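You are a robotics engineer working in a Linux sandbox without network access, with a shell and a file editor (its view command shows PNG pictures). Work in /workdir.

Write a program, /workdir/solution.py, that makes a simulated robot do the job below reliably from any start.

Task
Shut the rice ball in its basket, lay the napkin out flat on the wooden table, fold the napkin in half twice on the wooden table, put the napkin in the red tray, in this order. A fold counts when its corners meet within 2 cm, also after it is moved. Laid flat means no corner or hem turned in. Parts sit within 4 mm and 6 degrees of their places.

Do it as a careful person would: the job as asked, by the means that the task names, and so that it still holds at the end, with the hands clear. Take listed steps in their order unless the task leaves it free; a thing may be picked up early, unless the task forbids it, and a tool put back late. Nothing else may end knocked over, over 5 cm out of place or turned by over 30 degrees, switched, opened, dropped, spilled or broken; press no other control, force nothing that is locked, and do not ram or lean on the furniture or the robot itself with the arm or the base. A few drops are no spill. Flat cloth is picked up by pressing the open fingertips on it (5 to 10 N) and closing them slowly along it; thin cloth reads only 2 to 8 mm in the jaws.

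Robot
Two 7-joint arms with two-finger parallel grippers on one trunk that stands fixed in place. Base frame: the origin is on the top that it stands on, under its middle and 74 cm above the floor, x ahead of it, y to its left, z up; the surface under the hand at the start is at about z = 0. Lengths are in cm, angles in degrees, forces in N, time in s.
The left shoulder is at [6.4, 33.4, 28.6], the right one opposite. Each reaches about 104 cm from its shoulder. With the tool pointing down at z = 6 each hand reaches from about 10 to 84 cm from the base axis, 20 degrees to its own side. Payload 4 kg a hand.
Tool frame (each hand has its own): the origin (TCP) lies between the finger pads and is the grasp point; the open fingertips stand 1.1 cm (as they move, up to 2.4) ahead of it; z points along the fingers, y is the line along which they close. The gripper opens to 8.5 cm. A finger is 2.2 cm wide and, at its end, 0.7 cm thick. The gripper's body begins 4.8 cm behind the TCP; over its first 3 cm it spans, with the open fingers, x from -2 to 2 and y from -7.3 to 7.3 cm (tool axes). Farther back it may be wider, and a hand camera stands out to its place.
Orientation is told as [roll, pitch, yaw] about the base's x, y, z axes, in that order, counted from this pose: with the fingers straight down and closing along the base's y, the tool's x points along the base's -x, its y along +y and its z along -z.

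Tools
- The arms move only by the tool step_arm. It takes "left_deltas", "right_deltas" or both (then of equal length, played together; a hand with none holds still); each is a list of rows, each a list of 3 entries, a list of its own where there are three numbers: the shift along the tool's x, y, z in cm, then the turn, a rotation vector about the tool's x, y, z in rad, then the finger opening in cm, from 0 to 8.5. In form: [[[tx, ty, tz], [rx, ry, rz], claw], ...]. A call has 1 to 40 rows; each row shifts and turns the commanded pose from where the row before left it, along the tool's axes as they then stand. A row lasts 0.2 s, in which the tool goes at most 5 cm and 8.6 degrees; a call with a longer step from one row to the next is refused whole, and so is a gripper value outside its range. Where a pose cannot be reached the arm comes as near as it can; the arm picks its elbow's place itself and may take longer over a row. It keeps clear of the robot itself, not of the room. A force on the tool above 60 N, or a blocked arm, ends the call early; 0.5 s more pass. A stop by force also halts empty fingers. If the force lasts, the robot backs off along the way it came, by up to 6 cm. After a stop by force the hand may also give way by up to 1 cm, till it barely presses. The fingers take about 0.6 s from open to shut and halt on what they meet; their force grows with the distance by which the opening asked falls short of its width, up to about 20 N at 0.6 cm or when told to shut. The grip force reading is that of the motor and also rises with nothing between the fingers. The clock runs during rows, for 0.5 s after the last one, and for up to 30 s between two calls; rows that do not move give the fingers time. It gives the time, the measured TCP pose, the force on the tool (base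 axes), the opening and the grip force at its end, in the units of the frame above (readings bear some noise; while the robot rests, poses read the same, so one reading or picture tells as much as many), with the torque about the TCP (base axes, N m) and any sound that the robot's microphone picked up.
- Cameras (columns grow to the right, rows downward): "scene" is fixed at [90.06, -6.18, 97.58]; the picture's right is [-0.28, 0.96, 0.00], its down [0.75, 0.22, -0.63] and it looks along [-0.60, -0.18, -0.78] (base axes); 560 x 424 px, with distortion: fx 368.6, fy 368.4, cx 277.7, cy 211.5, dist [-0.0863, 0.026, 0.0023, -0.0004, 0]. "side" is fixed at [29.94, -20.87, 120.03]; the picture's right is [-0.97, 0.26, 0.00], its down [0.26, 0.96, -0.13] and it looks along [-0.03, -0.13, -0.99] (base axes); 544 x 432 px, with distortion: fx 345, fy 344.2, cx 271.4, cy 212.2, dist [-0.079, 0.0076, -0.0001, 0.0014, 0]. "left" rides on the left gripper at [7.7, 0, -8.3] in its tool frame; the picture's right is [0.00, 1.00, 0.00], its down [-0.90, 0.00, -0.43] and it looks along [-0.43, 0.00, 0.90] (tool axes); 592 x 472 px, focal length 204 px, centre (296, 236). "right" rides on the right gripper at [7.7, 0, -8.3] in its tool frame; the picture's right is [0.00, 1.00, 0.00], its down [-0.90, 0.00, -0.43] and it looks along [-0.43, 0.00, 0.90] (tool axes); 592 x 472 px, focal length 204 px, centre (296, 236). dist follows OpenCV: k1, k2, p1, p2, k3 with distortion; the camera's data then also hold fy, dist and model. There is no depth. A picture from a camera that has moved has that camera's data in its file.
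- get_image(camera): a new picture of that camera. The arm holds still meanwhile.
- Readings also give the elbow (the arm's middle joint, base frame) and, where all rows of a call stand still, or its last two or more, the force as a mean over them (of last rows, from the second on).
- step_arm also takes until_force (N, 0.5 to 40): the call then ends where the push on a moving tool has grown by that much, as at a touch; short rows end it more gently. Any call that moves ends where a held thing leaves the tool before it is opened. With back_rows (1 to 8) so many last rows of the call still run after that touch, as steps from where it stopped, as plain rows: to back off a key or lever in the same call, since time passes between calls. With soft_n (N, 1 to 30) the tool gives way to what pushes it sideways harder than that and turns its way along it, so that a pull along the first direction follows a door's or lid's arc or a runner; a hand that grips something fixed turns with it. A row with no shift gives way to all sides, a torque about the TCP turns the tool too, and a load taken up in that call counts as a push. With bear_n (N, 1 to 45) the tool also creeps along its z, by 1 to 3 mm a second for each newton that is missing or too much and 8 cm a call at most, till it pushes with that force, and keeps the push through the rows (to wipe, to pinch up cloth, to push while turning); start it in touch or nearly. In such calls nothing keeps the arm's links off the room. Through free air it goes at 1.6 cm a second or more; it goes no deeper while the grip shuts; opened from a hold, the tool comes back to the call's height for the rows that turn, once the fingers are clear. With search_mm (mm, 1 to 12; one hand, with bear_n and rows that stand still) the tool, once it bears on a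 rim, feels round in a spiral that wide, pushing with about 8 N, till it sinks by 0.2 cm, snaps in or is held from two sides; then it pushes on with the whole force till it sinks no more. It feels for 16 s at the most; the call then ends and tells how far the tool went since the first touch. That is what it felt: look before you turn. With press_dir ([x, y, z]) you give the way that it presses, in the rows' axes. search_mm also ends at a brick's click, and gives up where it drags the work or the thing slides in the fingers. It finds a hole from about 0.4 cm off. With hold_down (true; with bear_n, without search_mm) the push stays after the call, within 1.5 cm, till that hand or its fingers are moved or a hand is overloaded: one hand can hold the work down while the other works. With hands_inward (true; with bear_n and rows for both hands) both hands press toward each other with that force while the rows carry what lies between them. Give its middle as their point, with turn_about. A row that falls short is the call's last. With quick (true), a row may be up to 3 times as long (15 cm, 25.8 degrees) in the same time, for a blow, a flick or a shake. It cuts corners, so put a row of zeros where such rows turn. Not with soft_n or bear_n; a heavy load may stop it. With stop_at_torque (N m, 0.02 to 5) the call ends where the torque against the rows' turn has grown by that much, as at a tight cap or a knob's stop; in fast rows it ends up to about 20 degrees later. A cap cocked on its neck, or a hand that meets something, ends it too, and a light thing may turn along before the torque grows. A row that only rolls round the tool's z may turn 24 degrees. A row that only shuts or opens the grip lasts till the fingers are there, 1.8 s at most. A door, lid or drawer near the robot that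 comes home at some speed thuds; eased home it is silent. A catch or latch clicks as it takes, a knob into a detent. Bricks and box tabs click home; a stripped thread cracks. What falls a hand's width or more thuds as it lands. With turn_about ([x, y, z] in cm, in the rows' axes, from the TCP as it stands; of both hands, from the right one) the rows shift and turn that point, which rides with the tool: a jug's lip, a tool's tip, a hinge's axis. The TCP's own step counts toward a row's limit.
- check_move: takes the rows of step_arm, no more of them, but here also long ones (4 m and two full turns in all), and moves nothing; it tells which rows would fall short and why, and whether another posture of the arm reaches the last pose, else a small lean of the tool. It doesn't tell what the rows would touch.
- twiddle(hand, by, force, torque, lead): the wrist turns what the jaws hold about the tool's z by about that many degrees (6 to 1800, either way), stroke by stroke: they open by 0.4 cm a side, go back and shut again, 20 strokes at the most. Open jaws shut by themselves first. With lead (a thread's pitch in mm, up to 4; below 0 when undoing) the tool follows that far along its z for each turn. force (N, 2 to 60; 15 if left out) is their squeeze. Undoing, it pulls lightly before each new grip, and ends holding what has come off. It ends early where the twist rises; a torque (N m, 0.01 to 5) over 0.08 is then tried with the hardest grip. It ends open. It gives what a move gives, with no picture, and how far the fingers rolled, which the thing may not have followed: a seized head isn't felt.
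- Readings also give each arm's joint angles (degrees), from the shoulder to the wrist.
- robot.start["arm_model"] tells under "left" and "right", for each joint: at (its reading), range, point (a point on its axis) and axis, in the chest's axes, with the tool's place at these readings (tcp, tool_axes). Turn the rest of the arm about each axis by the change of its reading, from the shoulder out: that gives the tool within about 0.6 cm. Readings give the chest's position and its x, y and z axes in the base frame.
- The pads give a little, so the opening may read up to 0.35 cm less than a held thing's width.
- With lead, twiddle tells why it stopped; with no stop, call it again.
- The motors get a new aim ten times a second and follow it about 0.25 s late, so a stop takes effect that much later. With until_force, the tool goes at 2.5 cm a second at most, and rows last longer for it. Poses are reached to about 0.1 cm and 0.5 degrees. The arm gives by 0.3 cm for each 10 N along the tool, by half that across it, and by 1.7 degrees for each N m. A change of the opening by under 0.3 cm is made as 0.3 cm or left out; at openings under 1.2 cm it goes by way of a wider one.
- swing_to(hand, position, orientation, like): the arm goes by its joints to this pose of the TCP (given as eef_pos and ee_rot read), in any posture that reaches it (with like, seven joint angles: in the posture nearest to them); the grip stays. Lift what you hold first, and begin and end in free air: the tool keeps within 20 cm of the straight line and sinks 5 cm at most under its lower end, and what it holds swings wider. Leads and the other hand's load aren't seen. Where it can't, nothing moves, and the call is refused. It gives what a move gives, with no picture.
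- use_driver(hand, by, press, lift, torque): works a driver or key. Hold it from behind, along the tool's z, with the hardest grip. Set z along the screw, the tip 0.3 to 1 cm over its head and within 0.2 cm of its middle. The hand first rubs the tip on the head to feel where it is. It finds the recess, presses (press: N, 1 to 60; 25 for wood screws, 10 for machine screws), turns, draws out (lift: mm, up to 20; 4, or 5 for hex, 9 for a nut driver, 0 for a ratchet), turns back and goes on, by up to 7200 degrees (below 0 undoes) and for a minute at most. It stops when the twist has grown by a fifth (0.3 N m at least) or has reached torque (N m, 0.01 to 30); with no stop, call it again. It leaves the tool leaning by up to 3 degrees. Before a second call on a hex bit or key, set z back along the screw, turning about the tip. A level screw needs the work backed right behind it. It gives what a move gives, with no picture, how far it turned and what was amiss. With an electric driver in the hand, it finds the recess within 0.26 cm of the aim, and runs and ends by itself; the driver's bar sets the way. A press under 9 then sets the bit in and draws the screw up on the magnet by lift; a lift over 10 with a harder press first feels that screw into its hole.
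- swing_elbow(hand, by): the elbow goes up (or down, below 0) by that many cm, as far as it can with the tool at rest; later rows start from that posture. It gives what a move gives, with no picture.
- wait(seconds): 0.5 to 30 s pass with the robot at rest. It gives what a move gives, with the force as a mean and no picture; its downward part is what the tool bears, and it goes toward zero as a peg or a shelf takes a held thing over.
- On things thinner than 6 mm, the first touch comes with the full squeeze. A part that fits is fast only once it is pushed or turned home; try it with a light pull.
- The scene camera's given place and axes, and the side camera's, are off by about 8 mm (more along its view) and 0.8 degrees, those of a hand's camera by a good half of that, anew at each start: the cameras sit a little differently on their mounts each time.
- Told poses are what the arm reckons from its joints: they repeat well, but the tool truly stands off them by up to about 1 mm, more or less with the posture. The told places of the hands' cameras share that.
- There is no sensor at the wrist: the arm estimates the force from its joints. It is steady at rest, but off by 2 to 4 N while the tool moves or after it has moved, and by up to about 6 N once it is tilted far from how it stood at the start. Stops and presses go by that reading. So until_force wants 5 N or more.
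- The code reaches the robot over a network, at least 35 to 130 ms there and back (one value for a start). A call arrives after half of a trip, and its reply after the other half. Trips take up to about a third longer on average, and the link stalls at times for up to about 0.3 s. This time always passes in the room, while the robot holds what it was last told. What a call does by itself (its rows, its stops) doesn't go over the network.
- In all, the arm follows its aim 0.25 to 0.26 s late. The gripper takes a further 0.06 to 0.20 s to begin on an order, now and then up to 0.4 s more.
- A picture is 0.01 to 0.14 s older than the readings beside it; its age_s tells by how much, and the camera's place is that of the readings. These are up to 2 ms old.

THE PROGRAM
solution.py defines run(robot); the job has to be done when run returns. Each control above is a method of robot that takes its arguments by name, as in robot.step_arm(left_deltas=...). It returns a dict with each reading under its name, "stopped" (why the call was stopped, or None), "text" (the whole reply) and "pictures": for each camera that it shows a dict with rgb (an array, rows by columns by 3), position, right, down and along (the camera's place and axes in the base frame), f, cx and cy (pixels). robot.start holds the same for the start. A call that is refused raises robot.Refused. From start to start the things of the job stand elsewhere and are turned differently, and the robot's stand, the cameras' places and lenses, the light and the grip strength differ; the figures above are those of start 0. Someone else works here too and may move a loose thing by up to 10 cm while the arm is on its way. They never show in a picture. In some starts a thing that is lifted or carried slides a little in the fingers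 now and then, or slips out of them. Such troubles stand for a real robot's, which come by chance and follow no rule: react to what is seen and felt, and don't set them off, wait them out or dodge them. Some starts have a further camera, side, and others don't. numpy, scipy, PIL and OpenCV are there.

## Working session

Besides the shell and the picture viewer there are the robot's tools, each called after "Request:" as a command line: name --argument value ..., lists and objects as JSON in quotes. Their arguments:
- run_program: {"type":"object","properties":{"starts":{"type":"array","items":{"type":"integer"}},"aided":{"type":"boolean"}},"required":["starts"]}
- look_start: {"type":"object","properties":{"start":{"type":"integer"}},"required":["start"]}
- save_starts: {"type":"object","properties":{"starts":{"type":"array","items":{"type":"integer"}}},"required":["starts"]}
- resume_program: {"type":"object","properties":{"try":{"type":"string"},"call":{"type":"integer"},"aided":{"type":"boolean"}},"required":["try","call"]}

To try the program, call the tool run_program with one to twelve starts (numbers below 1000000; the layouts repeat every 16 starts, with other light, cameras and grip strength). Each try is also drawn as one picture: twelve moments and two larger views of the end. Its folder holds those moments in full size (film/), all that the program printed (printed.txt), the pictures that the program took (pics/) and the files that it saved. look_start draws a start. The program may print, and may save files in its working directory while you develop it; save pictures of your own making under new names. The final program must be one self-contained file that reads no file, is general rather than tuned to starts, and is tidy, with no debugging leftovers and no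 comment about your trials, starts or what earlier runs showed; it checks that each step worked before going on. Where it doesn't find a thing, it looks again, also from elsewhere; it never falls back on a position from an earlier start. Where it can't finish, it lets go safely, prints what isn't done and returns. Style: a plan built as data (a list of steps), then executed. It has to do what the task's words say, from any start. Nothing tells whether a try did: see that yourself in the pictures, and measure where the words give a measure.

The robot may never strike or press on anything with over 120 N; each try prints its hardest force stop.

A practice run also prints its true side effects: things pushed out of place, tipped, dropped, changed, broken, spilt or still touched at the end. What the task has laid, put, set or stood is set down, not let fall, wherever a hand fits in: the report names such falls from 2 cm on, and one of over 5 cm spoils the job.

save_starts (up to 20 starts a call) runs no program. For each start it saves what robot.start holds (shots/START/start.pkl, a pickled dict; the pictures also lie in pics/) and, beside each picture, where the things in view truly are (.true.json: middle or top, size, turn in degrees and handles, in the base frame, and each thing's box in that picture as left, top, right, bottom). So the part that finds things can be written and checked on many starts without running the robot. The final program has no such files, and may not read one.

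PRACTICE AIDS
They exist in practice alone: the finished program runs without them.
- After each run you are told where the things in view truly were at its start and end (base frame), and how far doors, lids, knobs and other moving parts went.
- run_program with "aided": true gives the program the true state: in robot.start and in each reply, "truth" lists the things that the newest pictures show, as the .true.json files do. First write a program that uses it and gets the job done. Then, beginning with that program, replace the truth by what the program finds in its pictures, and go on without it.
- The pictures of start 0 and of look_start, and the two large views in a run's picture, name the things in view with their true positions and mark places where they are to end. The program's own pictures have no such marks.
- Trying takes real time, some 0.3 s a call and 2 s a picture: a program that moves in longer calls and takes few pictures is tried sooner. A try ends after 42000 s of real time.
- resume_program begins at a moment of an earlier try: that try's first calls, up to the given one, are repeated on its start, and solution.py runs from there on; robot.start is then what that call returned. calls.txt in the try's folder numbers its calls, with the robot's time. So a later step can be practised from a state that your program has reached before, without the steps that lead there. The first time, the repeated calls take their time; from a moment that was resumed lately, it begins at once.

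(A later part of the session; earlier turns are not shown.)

```bash
cd /workdir && ls -la src dev && wc -l src/*
```

```text
dev:
total 212
drwxr-xr-x  2 agent agent  4096 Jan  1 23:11 .
drwxr-xr-x 10 agent agent  4096 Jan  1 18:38 ..
-rw-r--r--  1 agent agent  1459 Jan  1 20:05 arm.py
-rwxr-xr-x  1 agent agent   248 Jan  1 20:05 build.sh
-rwxr-xr-x  1 agent agent   115 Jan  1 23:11 bv.sh
-rw-r--r--  1 agent agent   916 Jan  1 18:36 draw.py
-rw-r--r--  1 agent agent  1288 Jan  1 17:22 e1.py
-rw-r--r--  1 agent agent  3392 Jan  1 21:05 e10.py
-rw-r--r--  1 agent agent  4621 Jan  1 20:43 e11.py
-rw-r--r--  1 agent agent  1153 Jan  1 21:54 e12.py
-rw-r--r--  1 agent agent   862 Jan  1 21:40 e13.py
-rw-r--r--  1 agent agent  2358 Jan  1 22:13 e14.py
-rw-r--r--  1 agent agent  2022 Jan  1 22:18 e15.py
-rw-r--r--  1 agent agent  2348 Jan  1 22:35 e16.py
-rw-r--r--  1 agent agent   504 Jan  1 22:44 e17.py
-rw-r--r--  1 agent agent  1802 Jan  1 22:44 e18.py
-rw-r--r--  1 agent agent  1314 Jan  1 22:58 e19.py
-rw-r--r--  1 agent agent   845 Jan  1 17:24 e2.py
-rw-r--r--  1 agent agent   433 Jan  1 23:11 e20.py
-rw-r--r--  1 agent agent  1460 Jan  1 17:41 e3.py
-rw-r--r--  1 agent agent  2675 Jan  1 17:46 e4.py
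-rw-r--r--  1 agent agent  1337 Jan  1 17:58 e5.py
-rw-r--r--  1 agent agent  2070 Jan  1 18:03 e6.py
-rw-r--r--  1 agent agent  2435 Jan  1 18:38 e7.py
-rw-r--r--  1 agent agent  2614 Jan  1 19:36 e8.py
-rw-r--r--  1 agent agent  2819 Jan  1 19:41 e9.py
-rw-r--r--  1 agent agent  3550 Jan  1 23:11 hooks.py
-rw-r--r--  1 agent agent  7300 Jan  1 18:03 k0.py
-rw-r--r--  1 agent agent 13542 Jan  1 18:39 k1.py
-rwxr-xr-x  1 agent agent   245 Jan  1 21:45 last.sh
-rwxr-xr-x  1 agent agent   146 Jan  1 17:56 lg.sh
-rw-r--r--  1 agent agent  2004 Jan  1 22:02 lib2.py
-rw-r--r--  1 agent agent  4006 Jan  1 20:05 mock.py
-rwxr-xr-x  1 agent agent   708 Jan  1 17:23 pm.py
-rwxr-xr-x  1 agent agent   215 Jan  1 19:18 sum.sh
-rw-r--r--  1 agent agent   591 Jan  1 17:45 t1.py
-rw-r--r--  1 agent agent   790 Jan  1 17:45 t2.py
-rw-r--r--  1 agent agent   580 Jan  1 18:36 t3.py
-rw-r--r--  1 agent agent  2134 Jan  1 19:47 t4.py
-rw-r--r--  1 agent agent  1284 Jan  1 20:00 t5.py
-rw-r--r--  1 agent agent  1022 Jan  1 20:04 t6.py
-rw-r--r--  1 agent agent  1347 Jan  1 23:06 t7.py
-rw-r--r--  1 agent agent  1557 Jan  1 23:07 t8.py
-rw-r--r--  1 agent agent     9 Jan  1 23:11 var.py
-rw-r--r--  1 agent agent  5167 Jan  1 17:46 vis0.py
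-rw-r--r--  1 agent agent  7150 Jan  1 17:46 x0.py

src:
total 84
drwxr-xr-x  2 agent agent  4096 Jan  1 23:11 .
drwxr-xr-x 10 agent agent  4096 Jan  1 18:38 ..
-rw-r--r--  1 agent agent  2469 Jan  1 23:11 10_geometry.py
-rw-r--r--  1 agent agent 10712 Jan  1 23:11 20_rig.py
-rw-r--r--  1 agent agent  7533 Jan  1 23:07 30_views.py
-rw-r--r--  1 agent agent  5857 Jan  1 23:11 32_things_view.py
-rw-r--r--  1 agent agent  4318 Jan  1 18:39 35_cloth_view.py
-rw-r--r--  1 agent agent  4524 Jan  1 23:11 36_weave_view.py
-rw-r--r--  1 agent agent  5350 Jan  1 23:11 50_cloth_hands.py
-rw-r--r--  1 agent agent  4591 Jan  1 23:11 60_job.py
-rw-r--r--  1 agent agent  1680 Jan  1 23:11 70_flatten.py
-rw-r--r--  1 agent agent  5550 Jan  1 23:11 80_folds.py
   85 src/10_geometry.py
  227 src/20_rig.py
  148 src/30_views.py
  108 src/32_things_view.py
   87 src/35_cloth_view.py
   88 src/36_weave_view.py
  117 src/50_cloth_hands.py
  102 src/60_job.py
   37 src/70_flatten.py
  117 src/80_folds.py
 1116 total
```

```bash
cd /workdir && cat src/10_geometry.py src/20_rig.py src/30_views.py
```

```text
from collections import namedtuple

import cv2
import numpy as np
from scipy.ndimage import gaussian_filter1d, maximum_filter1d
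from scipy.optimize import least_squares
from scipy.spatial.transform import Rotation

# ---------------------------------------------------------------- geometry

HANDS = ("left", "right")
TOOL_DOWN = np.diag([-1.0, 1.0, -1.0])
CAMERA_ON_TOOL = np.array([7.7, 0.0, -8.3])
WRIST_TO_TCP = 31.0
SHUT_TIP = 2.45          # how far the shut fingertips stand ahead of the TCP
FINGER_WIDTH = 2.2
FINGER_THICKNESS = 0.7
FINGERTIP_EDGES = np.array([[-1.1, 0.0, 1.1], [0.96, 0.0, 1.1]])     # of the open jaws, far from the camera and near it


class Failed(Exception):
    """A step cannot be finished."""


def unit(v):
    v = np.asarray(v, float)
    return v / (np.linalg.norm(v) + 1e-12)


def dist(a, b):
    return float(np.linalg.norm(np.asarray(a, float) - np.asarray(b, float)))


def heading(v):
    return float(np.degrees(np.arctan2(v[1], v[0])))


def toward(degrees):
    return np.array([np.cos(np.radians(degrees)), np.sin(np.radians(degrees))])


def left_of(v):
    return np.array([-v[1], v[0]])


def cross(a, b):
    return a[..., 0] * b[..., 1] - a[..., 1] * b[..., 0]


def wrap(angle, period=360.0):
    return (angle + period / 2) % period - period / 2


class Pose(namedtuple("Pose", "p yaw lean")):
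    """TCP place, heading, and the fingers' lean as a level vector in degrees."""

    @property
    def axes(self):
        tip = Rotation.from_rotvec([self.lean[1], -self.lean[0], 0.0], degrees=True)
        return (tip * Rotation.from_euler("z", self.yaw, degrees=True)).as_matrix() @ TOOL_DOWN

    @property
    def camera(self):
        return self.p + self.axes @ CAMERA_ON_TOOL

    @property
    def tips(self):
        return self.p + self.axes[:, 2] * SHUT_TIP

    def shifted(self, xy=(0.0, 0.0), z=0.0):
        return self._replace(p=self.p + np.r_[xy, z])

    def at_height(self, z):
        return self._replace(p=np.r_[self.p[:2], z])


def pose(xy, z, yaw, lean=(0.0, 0.0)):
    return Pose(np.r_[np.asarray(xy, float)[:2], z], float(yaw), np.asarray(lean, float))


def tip_pose(xy, height, yaw, lean=(0.0, 0.0)):
    """The pose that has the shut fingertips over xy, that high above the table."""
    at = pose(xy, height, yaw, lean)
    edge = FINGER_WIDTH / 2 * abs(at.axes[2, 0]) + FINGER_THICKNESS * abs(at.axes[2, 1])
    return at._replace(p=at.p - at.axes[:, 2] * SHUT_TIP + [0.0, 0.0, edge])


# ---------------------------------------------------------------- the arms

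class Arm:
    """Kinematics of one arm, from the model that the robot reports."""

    def __init__(self, start, hand):
        model = start["arm_model"][hand]
        origin, frame = np.array(start["chest position"]), np.array(start["chest axes"])
        self.zero = np.array(model["at"], float)
        self.points = origin + np.array(model["point"]) @ frame
        self.axes = np.array([unit(a) for a in np.array(model["axis"]) @ frame])
        self.tcp = origin + np.array(model["tcp"]) @ frame
        self.tool = (np.array(model["tool_axes"]) @ frame).T
        self.base = self.points[0, :2]
        self.shoulder = np.r_[self.base, self.points[1, 2]]

    def forward(self, joints):
        turn, shift = np.eye(3), np.zeros(3)
        steps = Rotation.from_rotvec(self.axes * (joints - self.zero)[:, None], degrees=True)
        for step, point in zip(steps.as_matrix(), self.points):
            shift = shift + turn @ (point - step @ point)
            turn = turn @ step
        return turn @ self.tcp + shift, turn @ self.tool

    def bearing(self, p):
        return heading(np.asarray(p)[:2] - self.base)

    def unwind(self, at):
        """The same pose, its heading counted within the range of the last joint."""
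        bearing = self.bearing(at.p - at.axes[:, 2] * WRIST_TO_TCP)
        return at._replace(yaw=bearing + (at.yaw - bearing) % 360.0)

    def wrist_room(self, at):
        """Degrees left before the last joint's stop; the heading is taken as it is counted."""
        bearing = self.bearing(at.p - at.axes[:, 2] * WRIST_TO_TCP)
        return 175.0 - abs(at.yaw - bearing - 180.0)

    def stretch(self, at):
        return dist(at.p - at.axes[:, 2] * WRIST_TO_TCP, self.shoulder)

    def upright_posture(self, at):
        """Joint angles for a pose with the elbow straight above the line to the hand."""
        at = self.unwind(at)
        sense = self.axes[0, 2]
        bearing = self.bearing(at.p)
        guess = [sense * bearing, 25.0, 95.0, 0.0, 60.0, sense * (at.yaw - bearing - 180.0)]
        goal = at.axes

        def miss(free):
            p, axes = self.forward(np.insert(free, 2, 0.0))
            return np.r_[p - at.p, 20.0 * Rotation.from_matrix(axes @ goal.T).as_rotvec()]

        return np.insert(least_squares(miss, guess, max_nfev=30).x, 2, 0.0)


class Rig:
    """Moves the hands through poses in the base frame and keeps the last readings."""

    def __init__(self, robot):
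        self.robot = robot
        self.state = robot.start
        self.arms = {h: Arm(robot.start, h) for h in HANDS}
        self.asked = {h: min(8.5, self.gap(h)) if self.gap(h) > 1.0 else 0.0 for h in HANDS}
        self.mounts = {h: np.zeros(3) for h in HANDS}

    def gap(self, hand):
        return self.state[hand + "_finger_gap"]

    def force(self, hand):
        return np.array(self.state.get(hand + "_mean force", self.state[hand + "_force"]))

    def pose(self, hand):
        turn = Rotation.from_euler("xyz", self.state[hand + "_ee_rot"], degrees=True)
        down = turn.apply([0.0, 0.0, -1.0])
        lean = unit(down[:2]) * np.degrees(np.arccos(np.clip(-down[2], -1.0, 1.0)))
        level = Rotation.from_rotvec([lean[1], -lean[0], 0.0], degrees=True).inv() * turn
        at = Pose(np.array(self.state[hand + "_eef_pos"], float), heading(level.apply([1, 0, 0])), lean)
        arm = self.arms[hand]
        counted = arm.bearing(at.p) + 180.0 + arm.axes[0, 2] * self.state[hand + "_joint angles"][6]
        return at._replace(yaw=counted + wrap(at.yaw - counted))

    def picture(self, camera):
        picture = self.robot.get_image(camera=camera)["pictures"][camera]
        return remounted(picture, self.mounts[camera]) if camera in HANDS else picture

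    def wait(self, seconds):
        self.state = self.robot.wait(seconds=seconds)

    def play(self, rows, **options):
        """Runs rows for one or both hands; tells whether they ran without a stop."""
        count = len(next(iter(rows.values())))
        for i in range(0, count, 40):
            part = {h + "_deltas": r[i:i + 40] for h, r in rows.items()}
            self.state = self.robot.step_arm(**part, **options)
            if self.state["stopped"]:
                return False
        return True

    def fingers(self, hands, gaps, drifts=None, **options):
        """Steps the fingers through the given openings; a hand with a drift moves that far in step with them."""
        rows = {}
        for hand in hands:
            steps = np.zeros((len(gaps), 3))
            if drifts and hand in drifts:
                shares = np.diff([self.asked[hand], *gaps]) / (gaps[-1] - self.asked[hand])
                steps = np.outer(shares, self.pose(hand).axes.T @ np.r_[drifts[hand], 0.0])
            rows[hand] = [[step.tolist(), [0.0] * 3, float(gap)] for step, gap in zip(steps, gaps)]
            self.asked[hand] = float(gaps[-1])
        return self.play(rows, **options)

    def rows(self, ways, speed):
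        """Rows along waypoints, in step for all hands given and eased at both ends."""
        knots = {h: np.array([np.r_[w.p, w.yaw, w.lean] for w in [self.pose(h), *map(self.arms[h].unwind, way)]])
                 for h, way in ways.items()}
        legs = 1e-3
        for k in knots.values():
            d = np.diff(k, axis=0)
            shift = np.linalg.norm(d[:, :3], axis=1) / speed
            turn = np.linalg.norm(d[:, 3:], axis=1) / 8.0
            legs = np.maximum(legs, np.maximum(shift, turn))
        marks = np.r_[0.0, np.cumsum(legs)]
        count = 1
        while True:
            pace = np.minimum(np.minimum(np.arange(count), np.arange(count)[::-1]) + 1, 3) / 3.0
            if pace.sum() >= marks[-1]:
                break
            count += 1
        along = np.r_[0.0, np.cumsum(pace)] / pace.sum() * marks[-1]
        rows = {}
        for hand, k in knots.items():
            line = np.array([np.interp(along, marks, column) for column in k.T]).T
            poses = [Pose(v[:3], v[3], v[4:]) for v in line]
            rows[hand] = [[(a.axes.T @ (b.p - a.p)).tolist(),
                           Rotation.from_matrix(a.axes.T @ b.axes).as_rotvec().tolist(),
                           self.asked[hand]] for a, b in zip(poses, poses[1:])]
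        return rows

    def arrived(self, hand, goal):
        now = self.pose(hand)
        return dist(now.p, goal.p) < 1.0 and np.trace(now.axes.T @ goal.axes) > 2.99

    def sweep(self, ways, speed=4.0, gap=None, **options):
        """Moves through waypoints (speed in cm a row); tells whether the hands arrived."""
        if gap is not None:
            self.asked.update({h: float(gap) for h in ways})
        self.play(self.rows(ways, speed), **options)
        return all(self.arrived(h, way[-1]) for h, way in ways.items())

    def go(self, hand, *way, **options):
        return self.sweep({hand: way}, **options)

    def elbow_sag(self, hand):
        """How far the elbow stands off the upright plane through shoulder and wrist."""
        arm, now = self.arms[hand], self.pose(hand)
        out = unit((now.p - now.axes[:, 2] * WRIST_TO_TCP)[:2] - arm.base)
        return abs(cross(out, np.array(self.state[hand + "_elbow"][:2]) - arm.base))

    def raise_elbow(self, hand):
        if self.elbow_sag(hand) > 9.0:
            self.state = self.robot.swing_elbow(hand=hand, by=20.0)

    def travel(self, hand, goal, gap=None, over=14.0):
        """Takes an empty hand to a pose through free air, with its elbow upright."""
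        arm, now = self.arms[hand], self.pose(hand)
        goal = arm.unwind(goal)
        top = goal.at_height(max(goal.p[2], over))
        way = [now.at_height(over)] if now.p[2] < over - 1.0 else []
        if abs(top.yaw - now.yaw) > 100.0 or self.elbow_sag(hand) > 12.0:
            if way:
                self.go(hand, *way)
            way = []
            turn = Rotation.from_matrix(top.axes @ TOOL_DOWN).as_euler("xyz", degrees=True)
            try:
                self.state = self.robot.swing_to(hand=hand, position=top.p.tolist(), orientation=turn.tolist(),
                                                 like=arm.upright_posture(top).tolist())
            except self.robot.Refused:
                pass
        return self.go(hand, *way, top, goal, speed=4.8, gap=gap)

    def travel_all(self, goals, gap=None, over=10.0):
        """Takes empty hands to their poses: together where the way is plain, else one after the other."""
        goals = {h: self.arms[h].unwind(g) for h, g in goals.items()}
        plain = all(abs(g.yaw - self.pose(h).yaw) <= 100.0 and self.elbow_sag(h) <= 12.0 for h, g in goals.items())
        if plain and len(goals) > 1:
            ways = {h: [at.at_height(max(over, at.p[2])) for at in (self.pose(h), g)] + [g] for h, g in goals.items()}
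            if self.sweep(ways, 4.8, gap=gap):
                return True
        return all([self.travel(h, g, gap=gap, over=over) for h, g in goals.items()])

    def rise(self, hands, by=9.0):
        self.sweep({h: [self.pose(h).shifted(z=by)] for h in hands})

    def pick_yaw(self, hand, xy, yaw, turn=0.0, end=None):
        """The heading or its opposite, whichever leaves the wrist room, also after a turn and a move to end."""
        arm, now = self.arms[hand], self.pose(hand).yaw

        def worth(choice):
            first = arm.unwind(pose(xy, 5.0, choice))
            last = pose(xy if end is None else end, 5.0, first.yaw + turn)
            return min(arm.wrist_room(first), arm.wrist_room(last), 45.0) - 0.05 * abs(first.yaw - now), first.yaw

        return max(worth(yaw), worth(yaw + 180.0))[1]

    def reachable(self, hand, xy, height, yaw, lean=(0.0, 0.0), level=True):
        """A fingertip pose that leans, if need be, to keep the wrist off the arm's own column.

        With level, it leans only so that both open fingertips stay equally high.
        """
        arm = self.arms[hand]
        way = unit(arm.base - np.asarray(xy)[:2])
        if level:
            way = toward(yaw) * np.sign(way @ toward(yaw))
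        for extra in range(0, 31, 2):
            at = tip_pose(xy, height, yaw, np.asarray(lean) + way * extra)
            if arm.stretch(at) > 25.5:
                break
        return at

    def look_pose(self, hand, xy, height, yaw=None, lean=8.0):
        """The pose that has the hand's camera at that height over xy."""
        if yaw is None:
            bearing = self.arms[hand].bearing(xy)
            yaw = np.clip(self.pose(hand).yaw, bearing + 50.0, bearing + 310.0)
        at = pose(xy, height, yaw, -lean * toward(yaw))
        return at._replace(p=at.p - at.axes @ CAMERA_ON_TOOL)


# ---------------------------------------------------------------- pictures

def camera_axes(picture):
    return np.array([picture["right"], picture["down"], picture["along"]], float)


def project(picture, points):
    """Pixels of points in the base frame."""
    q = (np.asarray(points, float) - picture["position"]) @ camera_axes(picture).T
    depth = np.maximum(q[..., 2], 1e-3)
    x, y = q[..., 0] / depth, q[..., 1] / depth
    if "dist" in picture:
        k1, k2, p1, p2, k3 = picture["dist"]
        r2 = np.minimum(x * x + y * y, 2.0)
        k = 1 + r2 * (k1 + r2 * (k2 + r2 * k3))
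        x, y = (x * k + 2 * p1 * x * y + p2 * (r2 + 2 * x * x),
                y * k + p1 * (r2 + 2 * y * y) + 2 * p2 * x * y)
    return np.stack([picture["f"] * x + picture["cx"],
                     picture.get("fy", picture["f"]) * y + picture["cy"]], -1)


def remounted(picture, shift):
    """The picture with its camera shifted in the camera's own axes."""
    return dict(picture, position=picture["position"] + shift @ camera_axes(picture))


def mount_error(picture, at, gap):
    """How far a hand camera truly stands off its told place, in its own axes.

    It is read from the dark shapes of the wide open fingertips in front of bare wood.
    """
    left, top = int(picture["cx"]) - 120, int(picture["cy"]) + 10
    light = cv2.resize(picture["rgb"][top:top + 70, left:left + 240].mean(-1), None, fx=4, fy=4,
                       interpolation=cv2.INTER_CUBIC)
    parts = cv2.connectedComponents((light < 0.7 * np.median(light[:, 320:640])).astype(np.uint8))[1]
    columns, rows = [], []
    for foot, inner in ((parts[-1, :300], np.max), (parts[-1, -300:], np.min)):
        if not foot.any():
            return None
        down, across = np.nonzero(parts == np.bincount(foot[foot > 0]).argmax())
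        columns.append((inner(across) / 4 + left - picture["cx"]) / picture["f"])
        rows.append((down.min() / 4 + top - picture["cy"]) / picture["f"])
    if not 0.55 < columns[1] - columns[0] < 0.85 or abs(rows[1] - rows[0]) > 0.015:
        return None
    far, near = (at.p + FINGERTIP_EDGES @ at.axes.T - picture["position"]) @ camera_axes(picture).T
    ahead = far[2] - gap / (columns[1] - columns[0])
    return np.array([far[0] - np.mean(columns) * (far[2] - ahead), near[1] - np.mean(rows) * (near[2] - ahead), ahead])


def sample(image, pixels):
    pixels = np.asarray(pixels, np.float32)
    flat = pixels.reshape(-1, pixels.shape[-2], 2) if pixels.ndim > 2 else pixels.reshape(1, -1, 2)
    values = cv2.remap(image, flat[..., 0], flat[..., 1], cv2.INTER_LINEAR, borderMode=cv2.BORDER_REPLICATE)
    return values.reshape(pixels.shape[:-1] + image.shape[2:])


class TopView:
    """A picture redrawn as seen from straight above, for what lies at one height."""

    def __init__(self, picture, centre, half, z=0.1, step=0.1):
        self.picture, self.step = picture, step
        self.origin = np.asarray(centre, float)[:2] - half
        rows, columns = np.mgrid[0:int(2 * half / step), 0:int(2 * half / step)]
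        self.grid = self.origin + np.stack([rows, columns], -1) * step
        pixels = project(picture, np.dstack([self.grid, np.full(rows.shape, z)])).astype(np.float32)
        height, width = picture["rgb"].shape[:2]
        self.seen = ((pixels > 0) & (pixels < [width - 1, height - 1])).all(-1)
        self.rgb = cv2.remap(picture["rgb"], pixels[..., 0], pixels[..., 1], cv2.INTER_CUBIC,
                             borderMode=cv2.BORDER_REPLICATE)
        smooth = cv2.GaussianBlur(self.rgb.astype(np.float32), (0, 0), 1.0) + 6.0
        self.light = smooth.mean(-1)
        self.warmth = np.log(smooth[..., 0] / smooth[..., 2])
        self.redness = np.log(smooth[..., 0] / smooth[..., 1])

    def place(self, pixels):
        return self.origin + np.asarray(pixels, float)[..., ::-1] * self.step

    def pixels(self, places):
        return ((np.asarray(places, float)[..., :2] - self.origin) / self.step)[..., ::-1]

    def at(self, image, places):
        return sample(image.astype(np.float32), self.pixels(places))

    def morph(self, mask, operation, radius):
        disc = cv2.getStructuringElement(cv2.MORPH_ELLIPSE, (2 * max(1, round(radius / self.step)) + 1,) * 2)
        return cv2.morphologyEx(mask.astype(np.uint8), operation, disc) > 0

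    def distance_from(self, mask):
        return cv2.distanceTransform((~mask).astype(np.uint8), cv2.DIST_L2, 5) * self.step

    def band(self, inner, outer):
        """A kernel that averages over a ring, and the angle of each of its cells."""
        reach = int(outer / self.step) + 1
        x, y = np.mgrid[-reach:reach + 1, -reach:reach + 1] * self.step
        weight = np.clip(np.minimum(np.hypot(x, y) - inner, outer - np.hypot(x, y)) / self.step + 0.5, 0, 1)
        return weight / weight.sum(), np.arctan2(y, x)

    def mean(self, image, inner, outer):
        return cv2.filter2D(image.astype(np.float32), -1, self.band(inner, outer)[0])

    def roundness(self, inner, outer):
        """From -1 to 1, how well the edges in a ring around each place run along that ring."""
        slopes = np.array([np.gradient(layer, self.step) for layer in (np.log(self.light), self.warmth)])
        xx, yy, xy = ((slopes[:, i] * slopes[:, k]).sum(0) for i, k in ((0, 0), (1, 1), (0, 1)))
        weight, angle = self.band(inner, outer)
        power = (xx + yy + 0.05) / np.maximum(self.seen, 1e-6)
        return (cv2.filter2D((xx - yy) / power, -1, weight * np.cos(2 * angle))
                + cv2.filter2D(2 * xy / power, -1, weight * np.sin(2 * angle)))

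    def peak(self, score, least):
        """The middle of the highest hill of the score, if it is that high."""
        if score.max() < least:
            return None
        top = self.grid.reshape(-1, 2)[score.argmax()]
        weight = np.maximum(score - 0.8 * score.max(), 0) * (np.linalg.norm(self.grid - top, axis=-1) < 0.8)
        return (self.grid * weight[..., None]).sum((0, 1)) / weight.sum()

    def outline(self, mask):
        """The border of the mask's largest part, anticlockwise, a point every millimetre."""
        contours = cv2.findContours(mask.astype(np.uint8), cv2.RETR_EXTERNAL, cv2.CHAIN_APPROX_NONE)[0]
        points = self.place(max(contours, key=cv2.contourArea)[:, 0])
        if cross(points, np.roll(points, -1, 0)).sum() < 0:
            points = points[::-1]
        points = gaussian_filter1d(points, 1.5, axis=0, mode="wrap")
        points = np.vstack([points, points[:1]])
        run = np.r_[0.0, np.cumsum(np.linalg.norm(np.diff(points, axis=0), axis=1))]
        marks = np.arange(0.0, run[-1], 0.1)
        return np.c_[np.interp(marks, run, points[:, 0]), np.interp(marks, run, points[:, 1])]


def filled_part(mask, weights):
    """The connected part of the mask that holds most of the weights, holes filled."""
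    count, labels = cv2.connectedComponents(mask.astype(np.uint8))
    part = np.zeros(mask.shape, np.uint8)
    if count > 1:
        best = 1 + np.argmax(np.bincount(labels.ravel(), weights.ravel(), count)[1:])
        contours = cv2.findContours((labels == best).astype(np.uint8), cv2.RETR_EXTERNAL, cv2.CHAIN_APPROX_NONE)[0]
        cv2.drawContours(part, contours, -1, 1, -1)
    return part > 0


def fit_line(points):
    """A point on the line through the points, and its direction from first to last."""
    middle = points.mean(0)
    way = np.linalg.svd(points - middle, full_matrices=False)[2][0]
    return middle, way if way @ (points[-1] - points[0]) > 0 else -way
```

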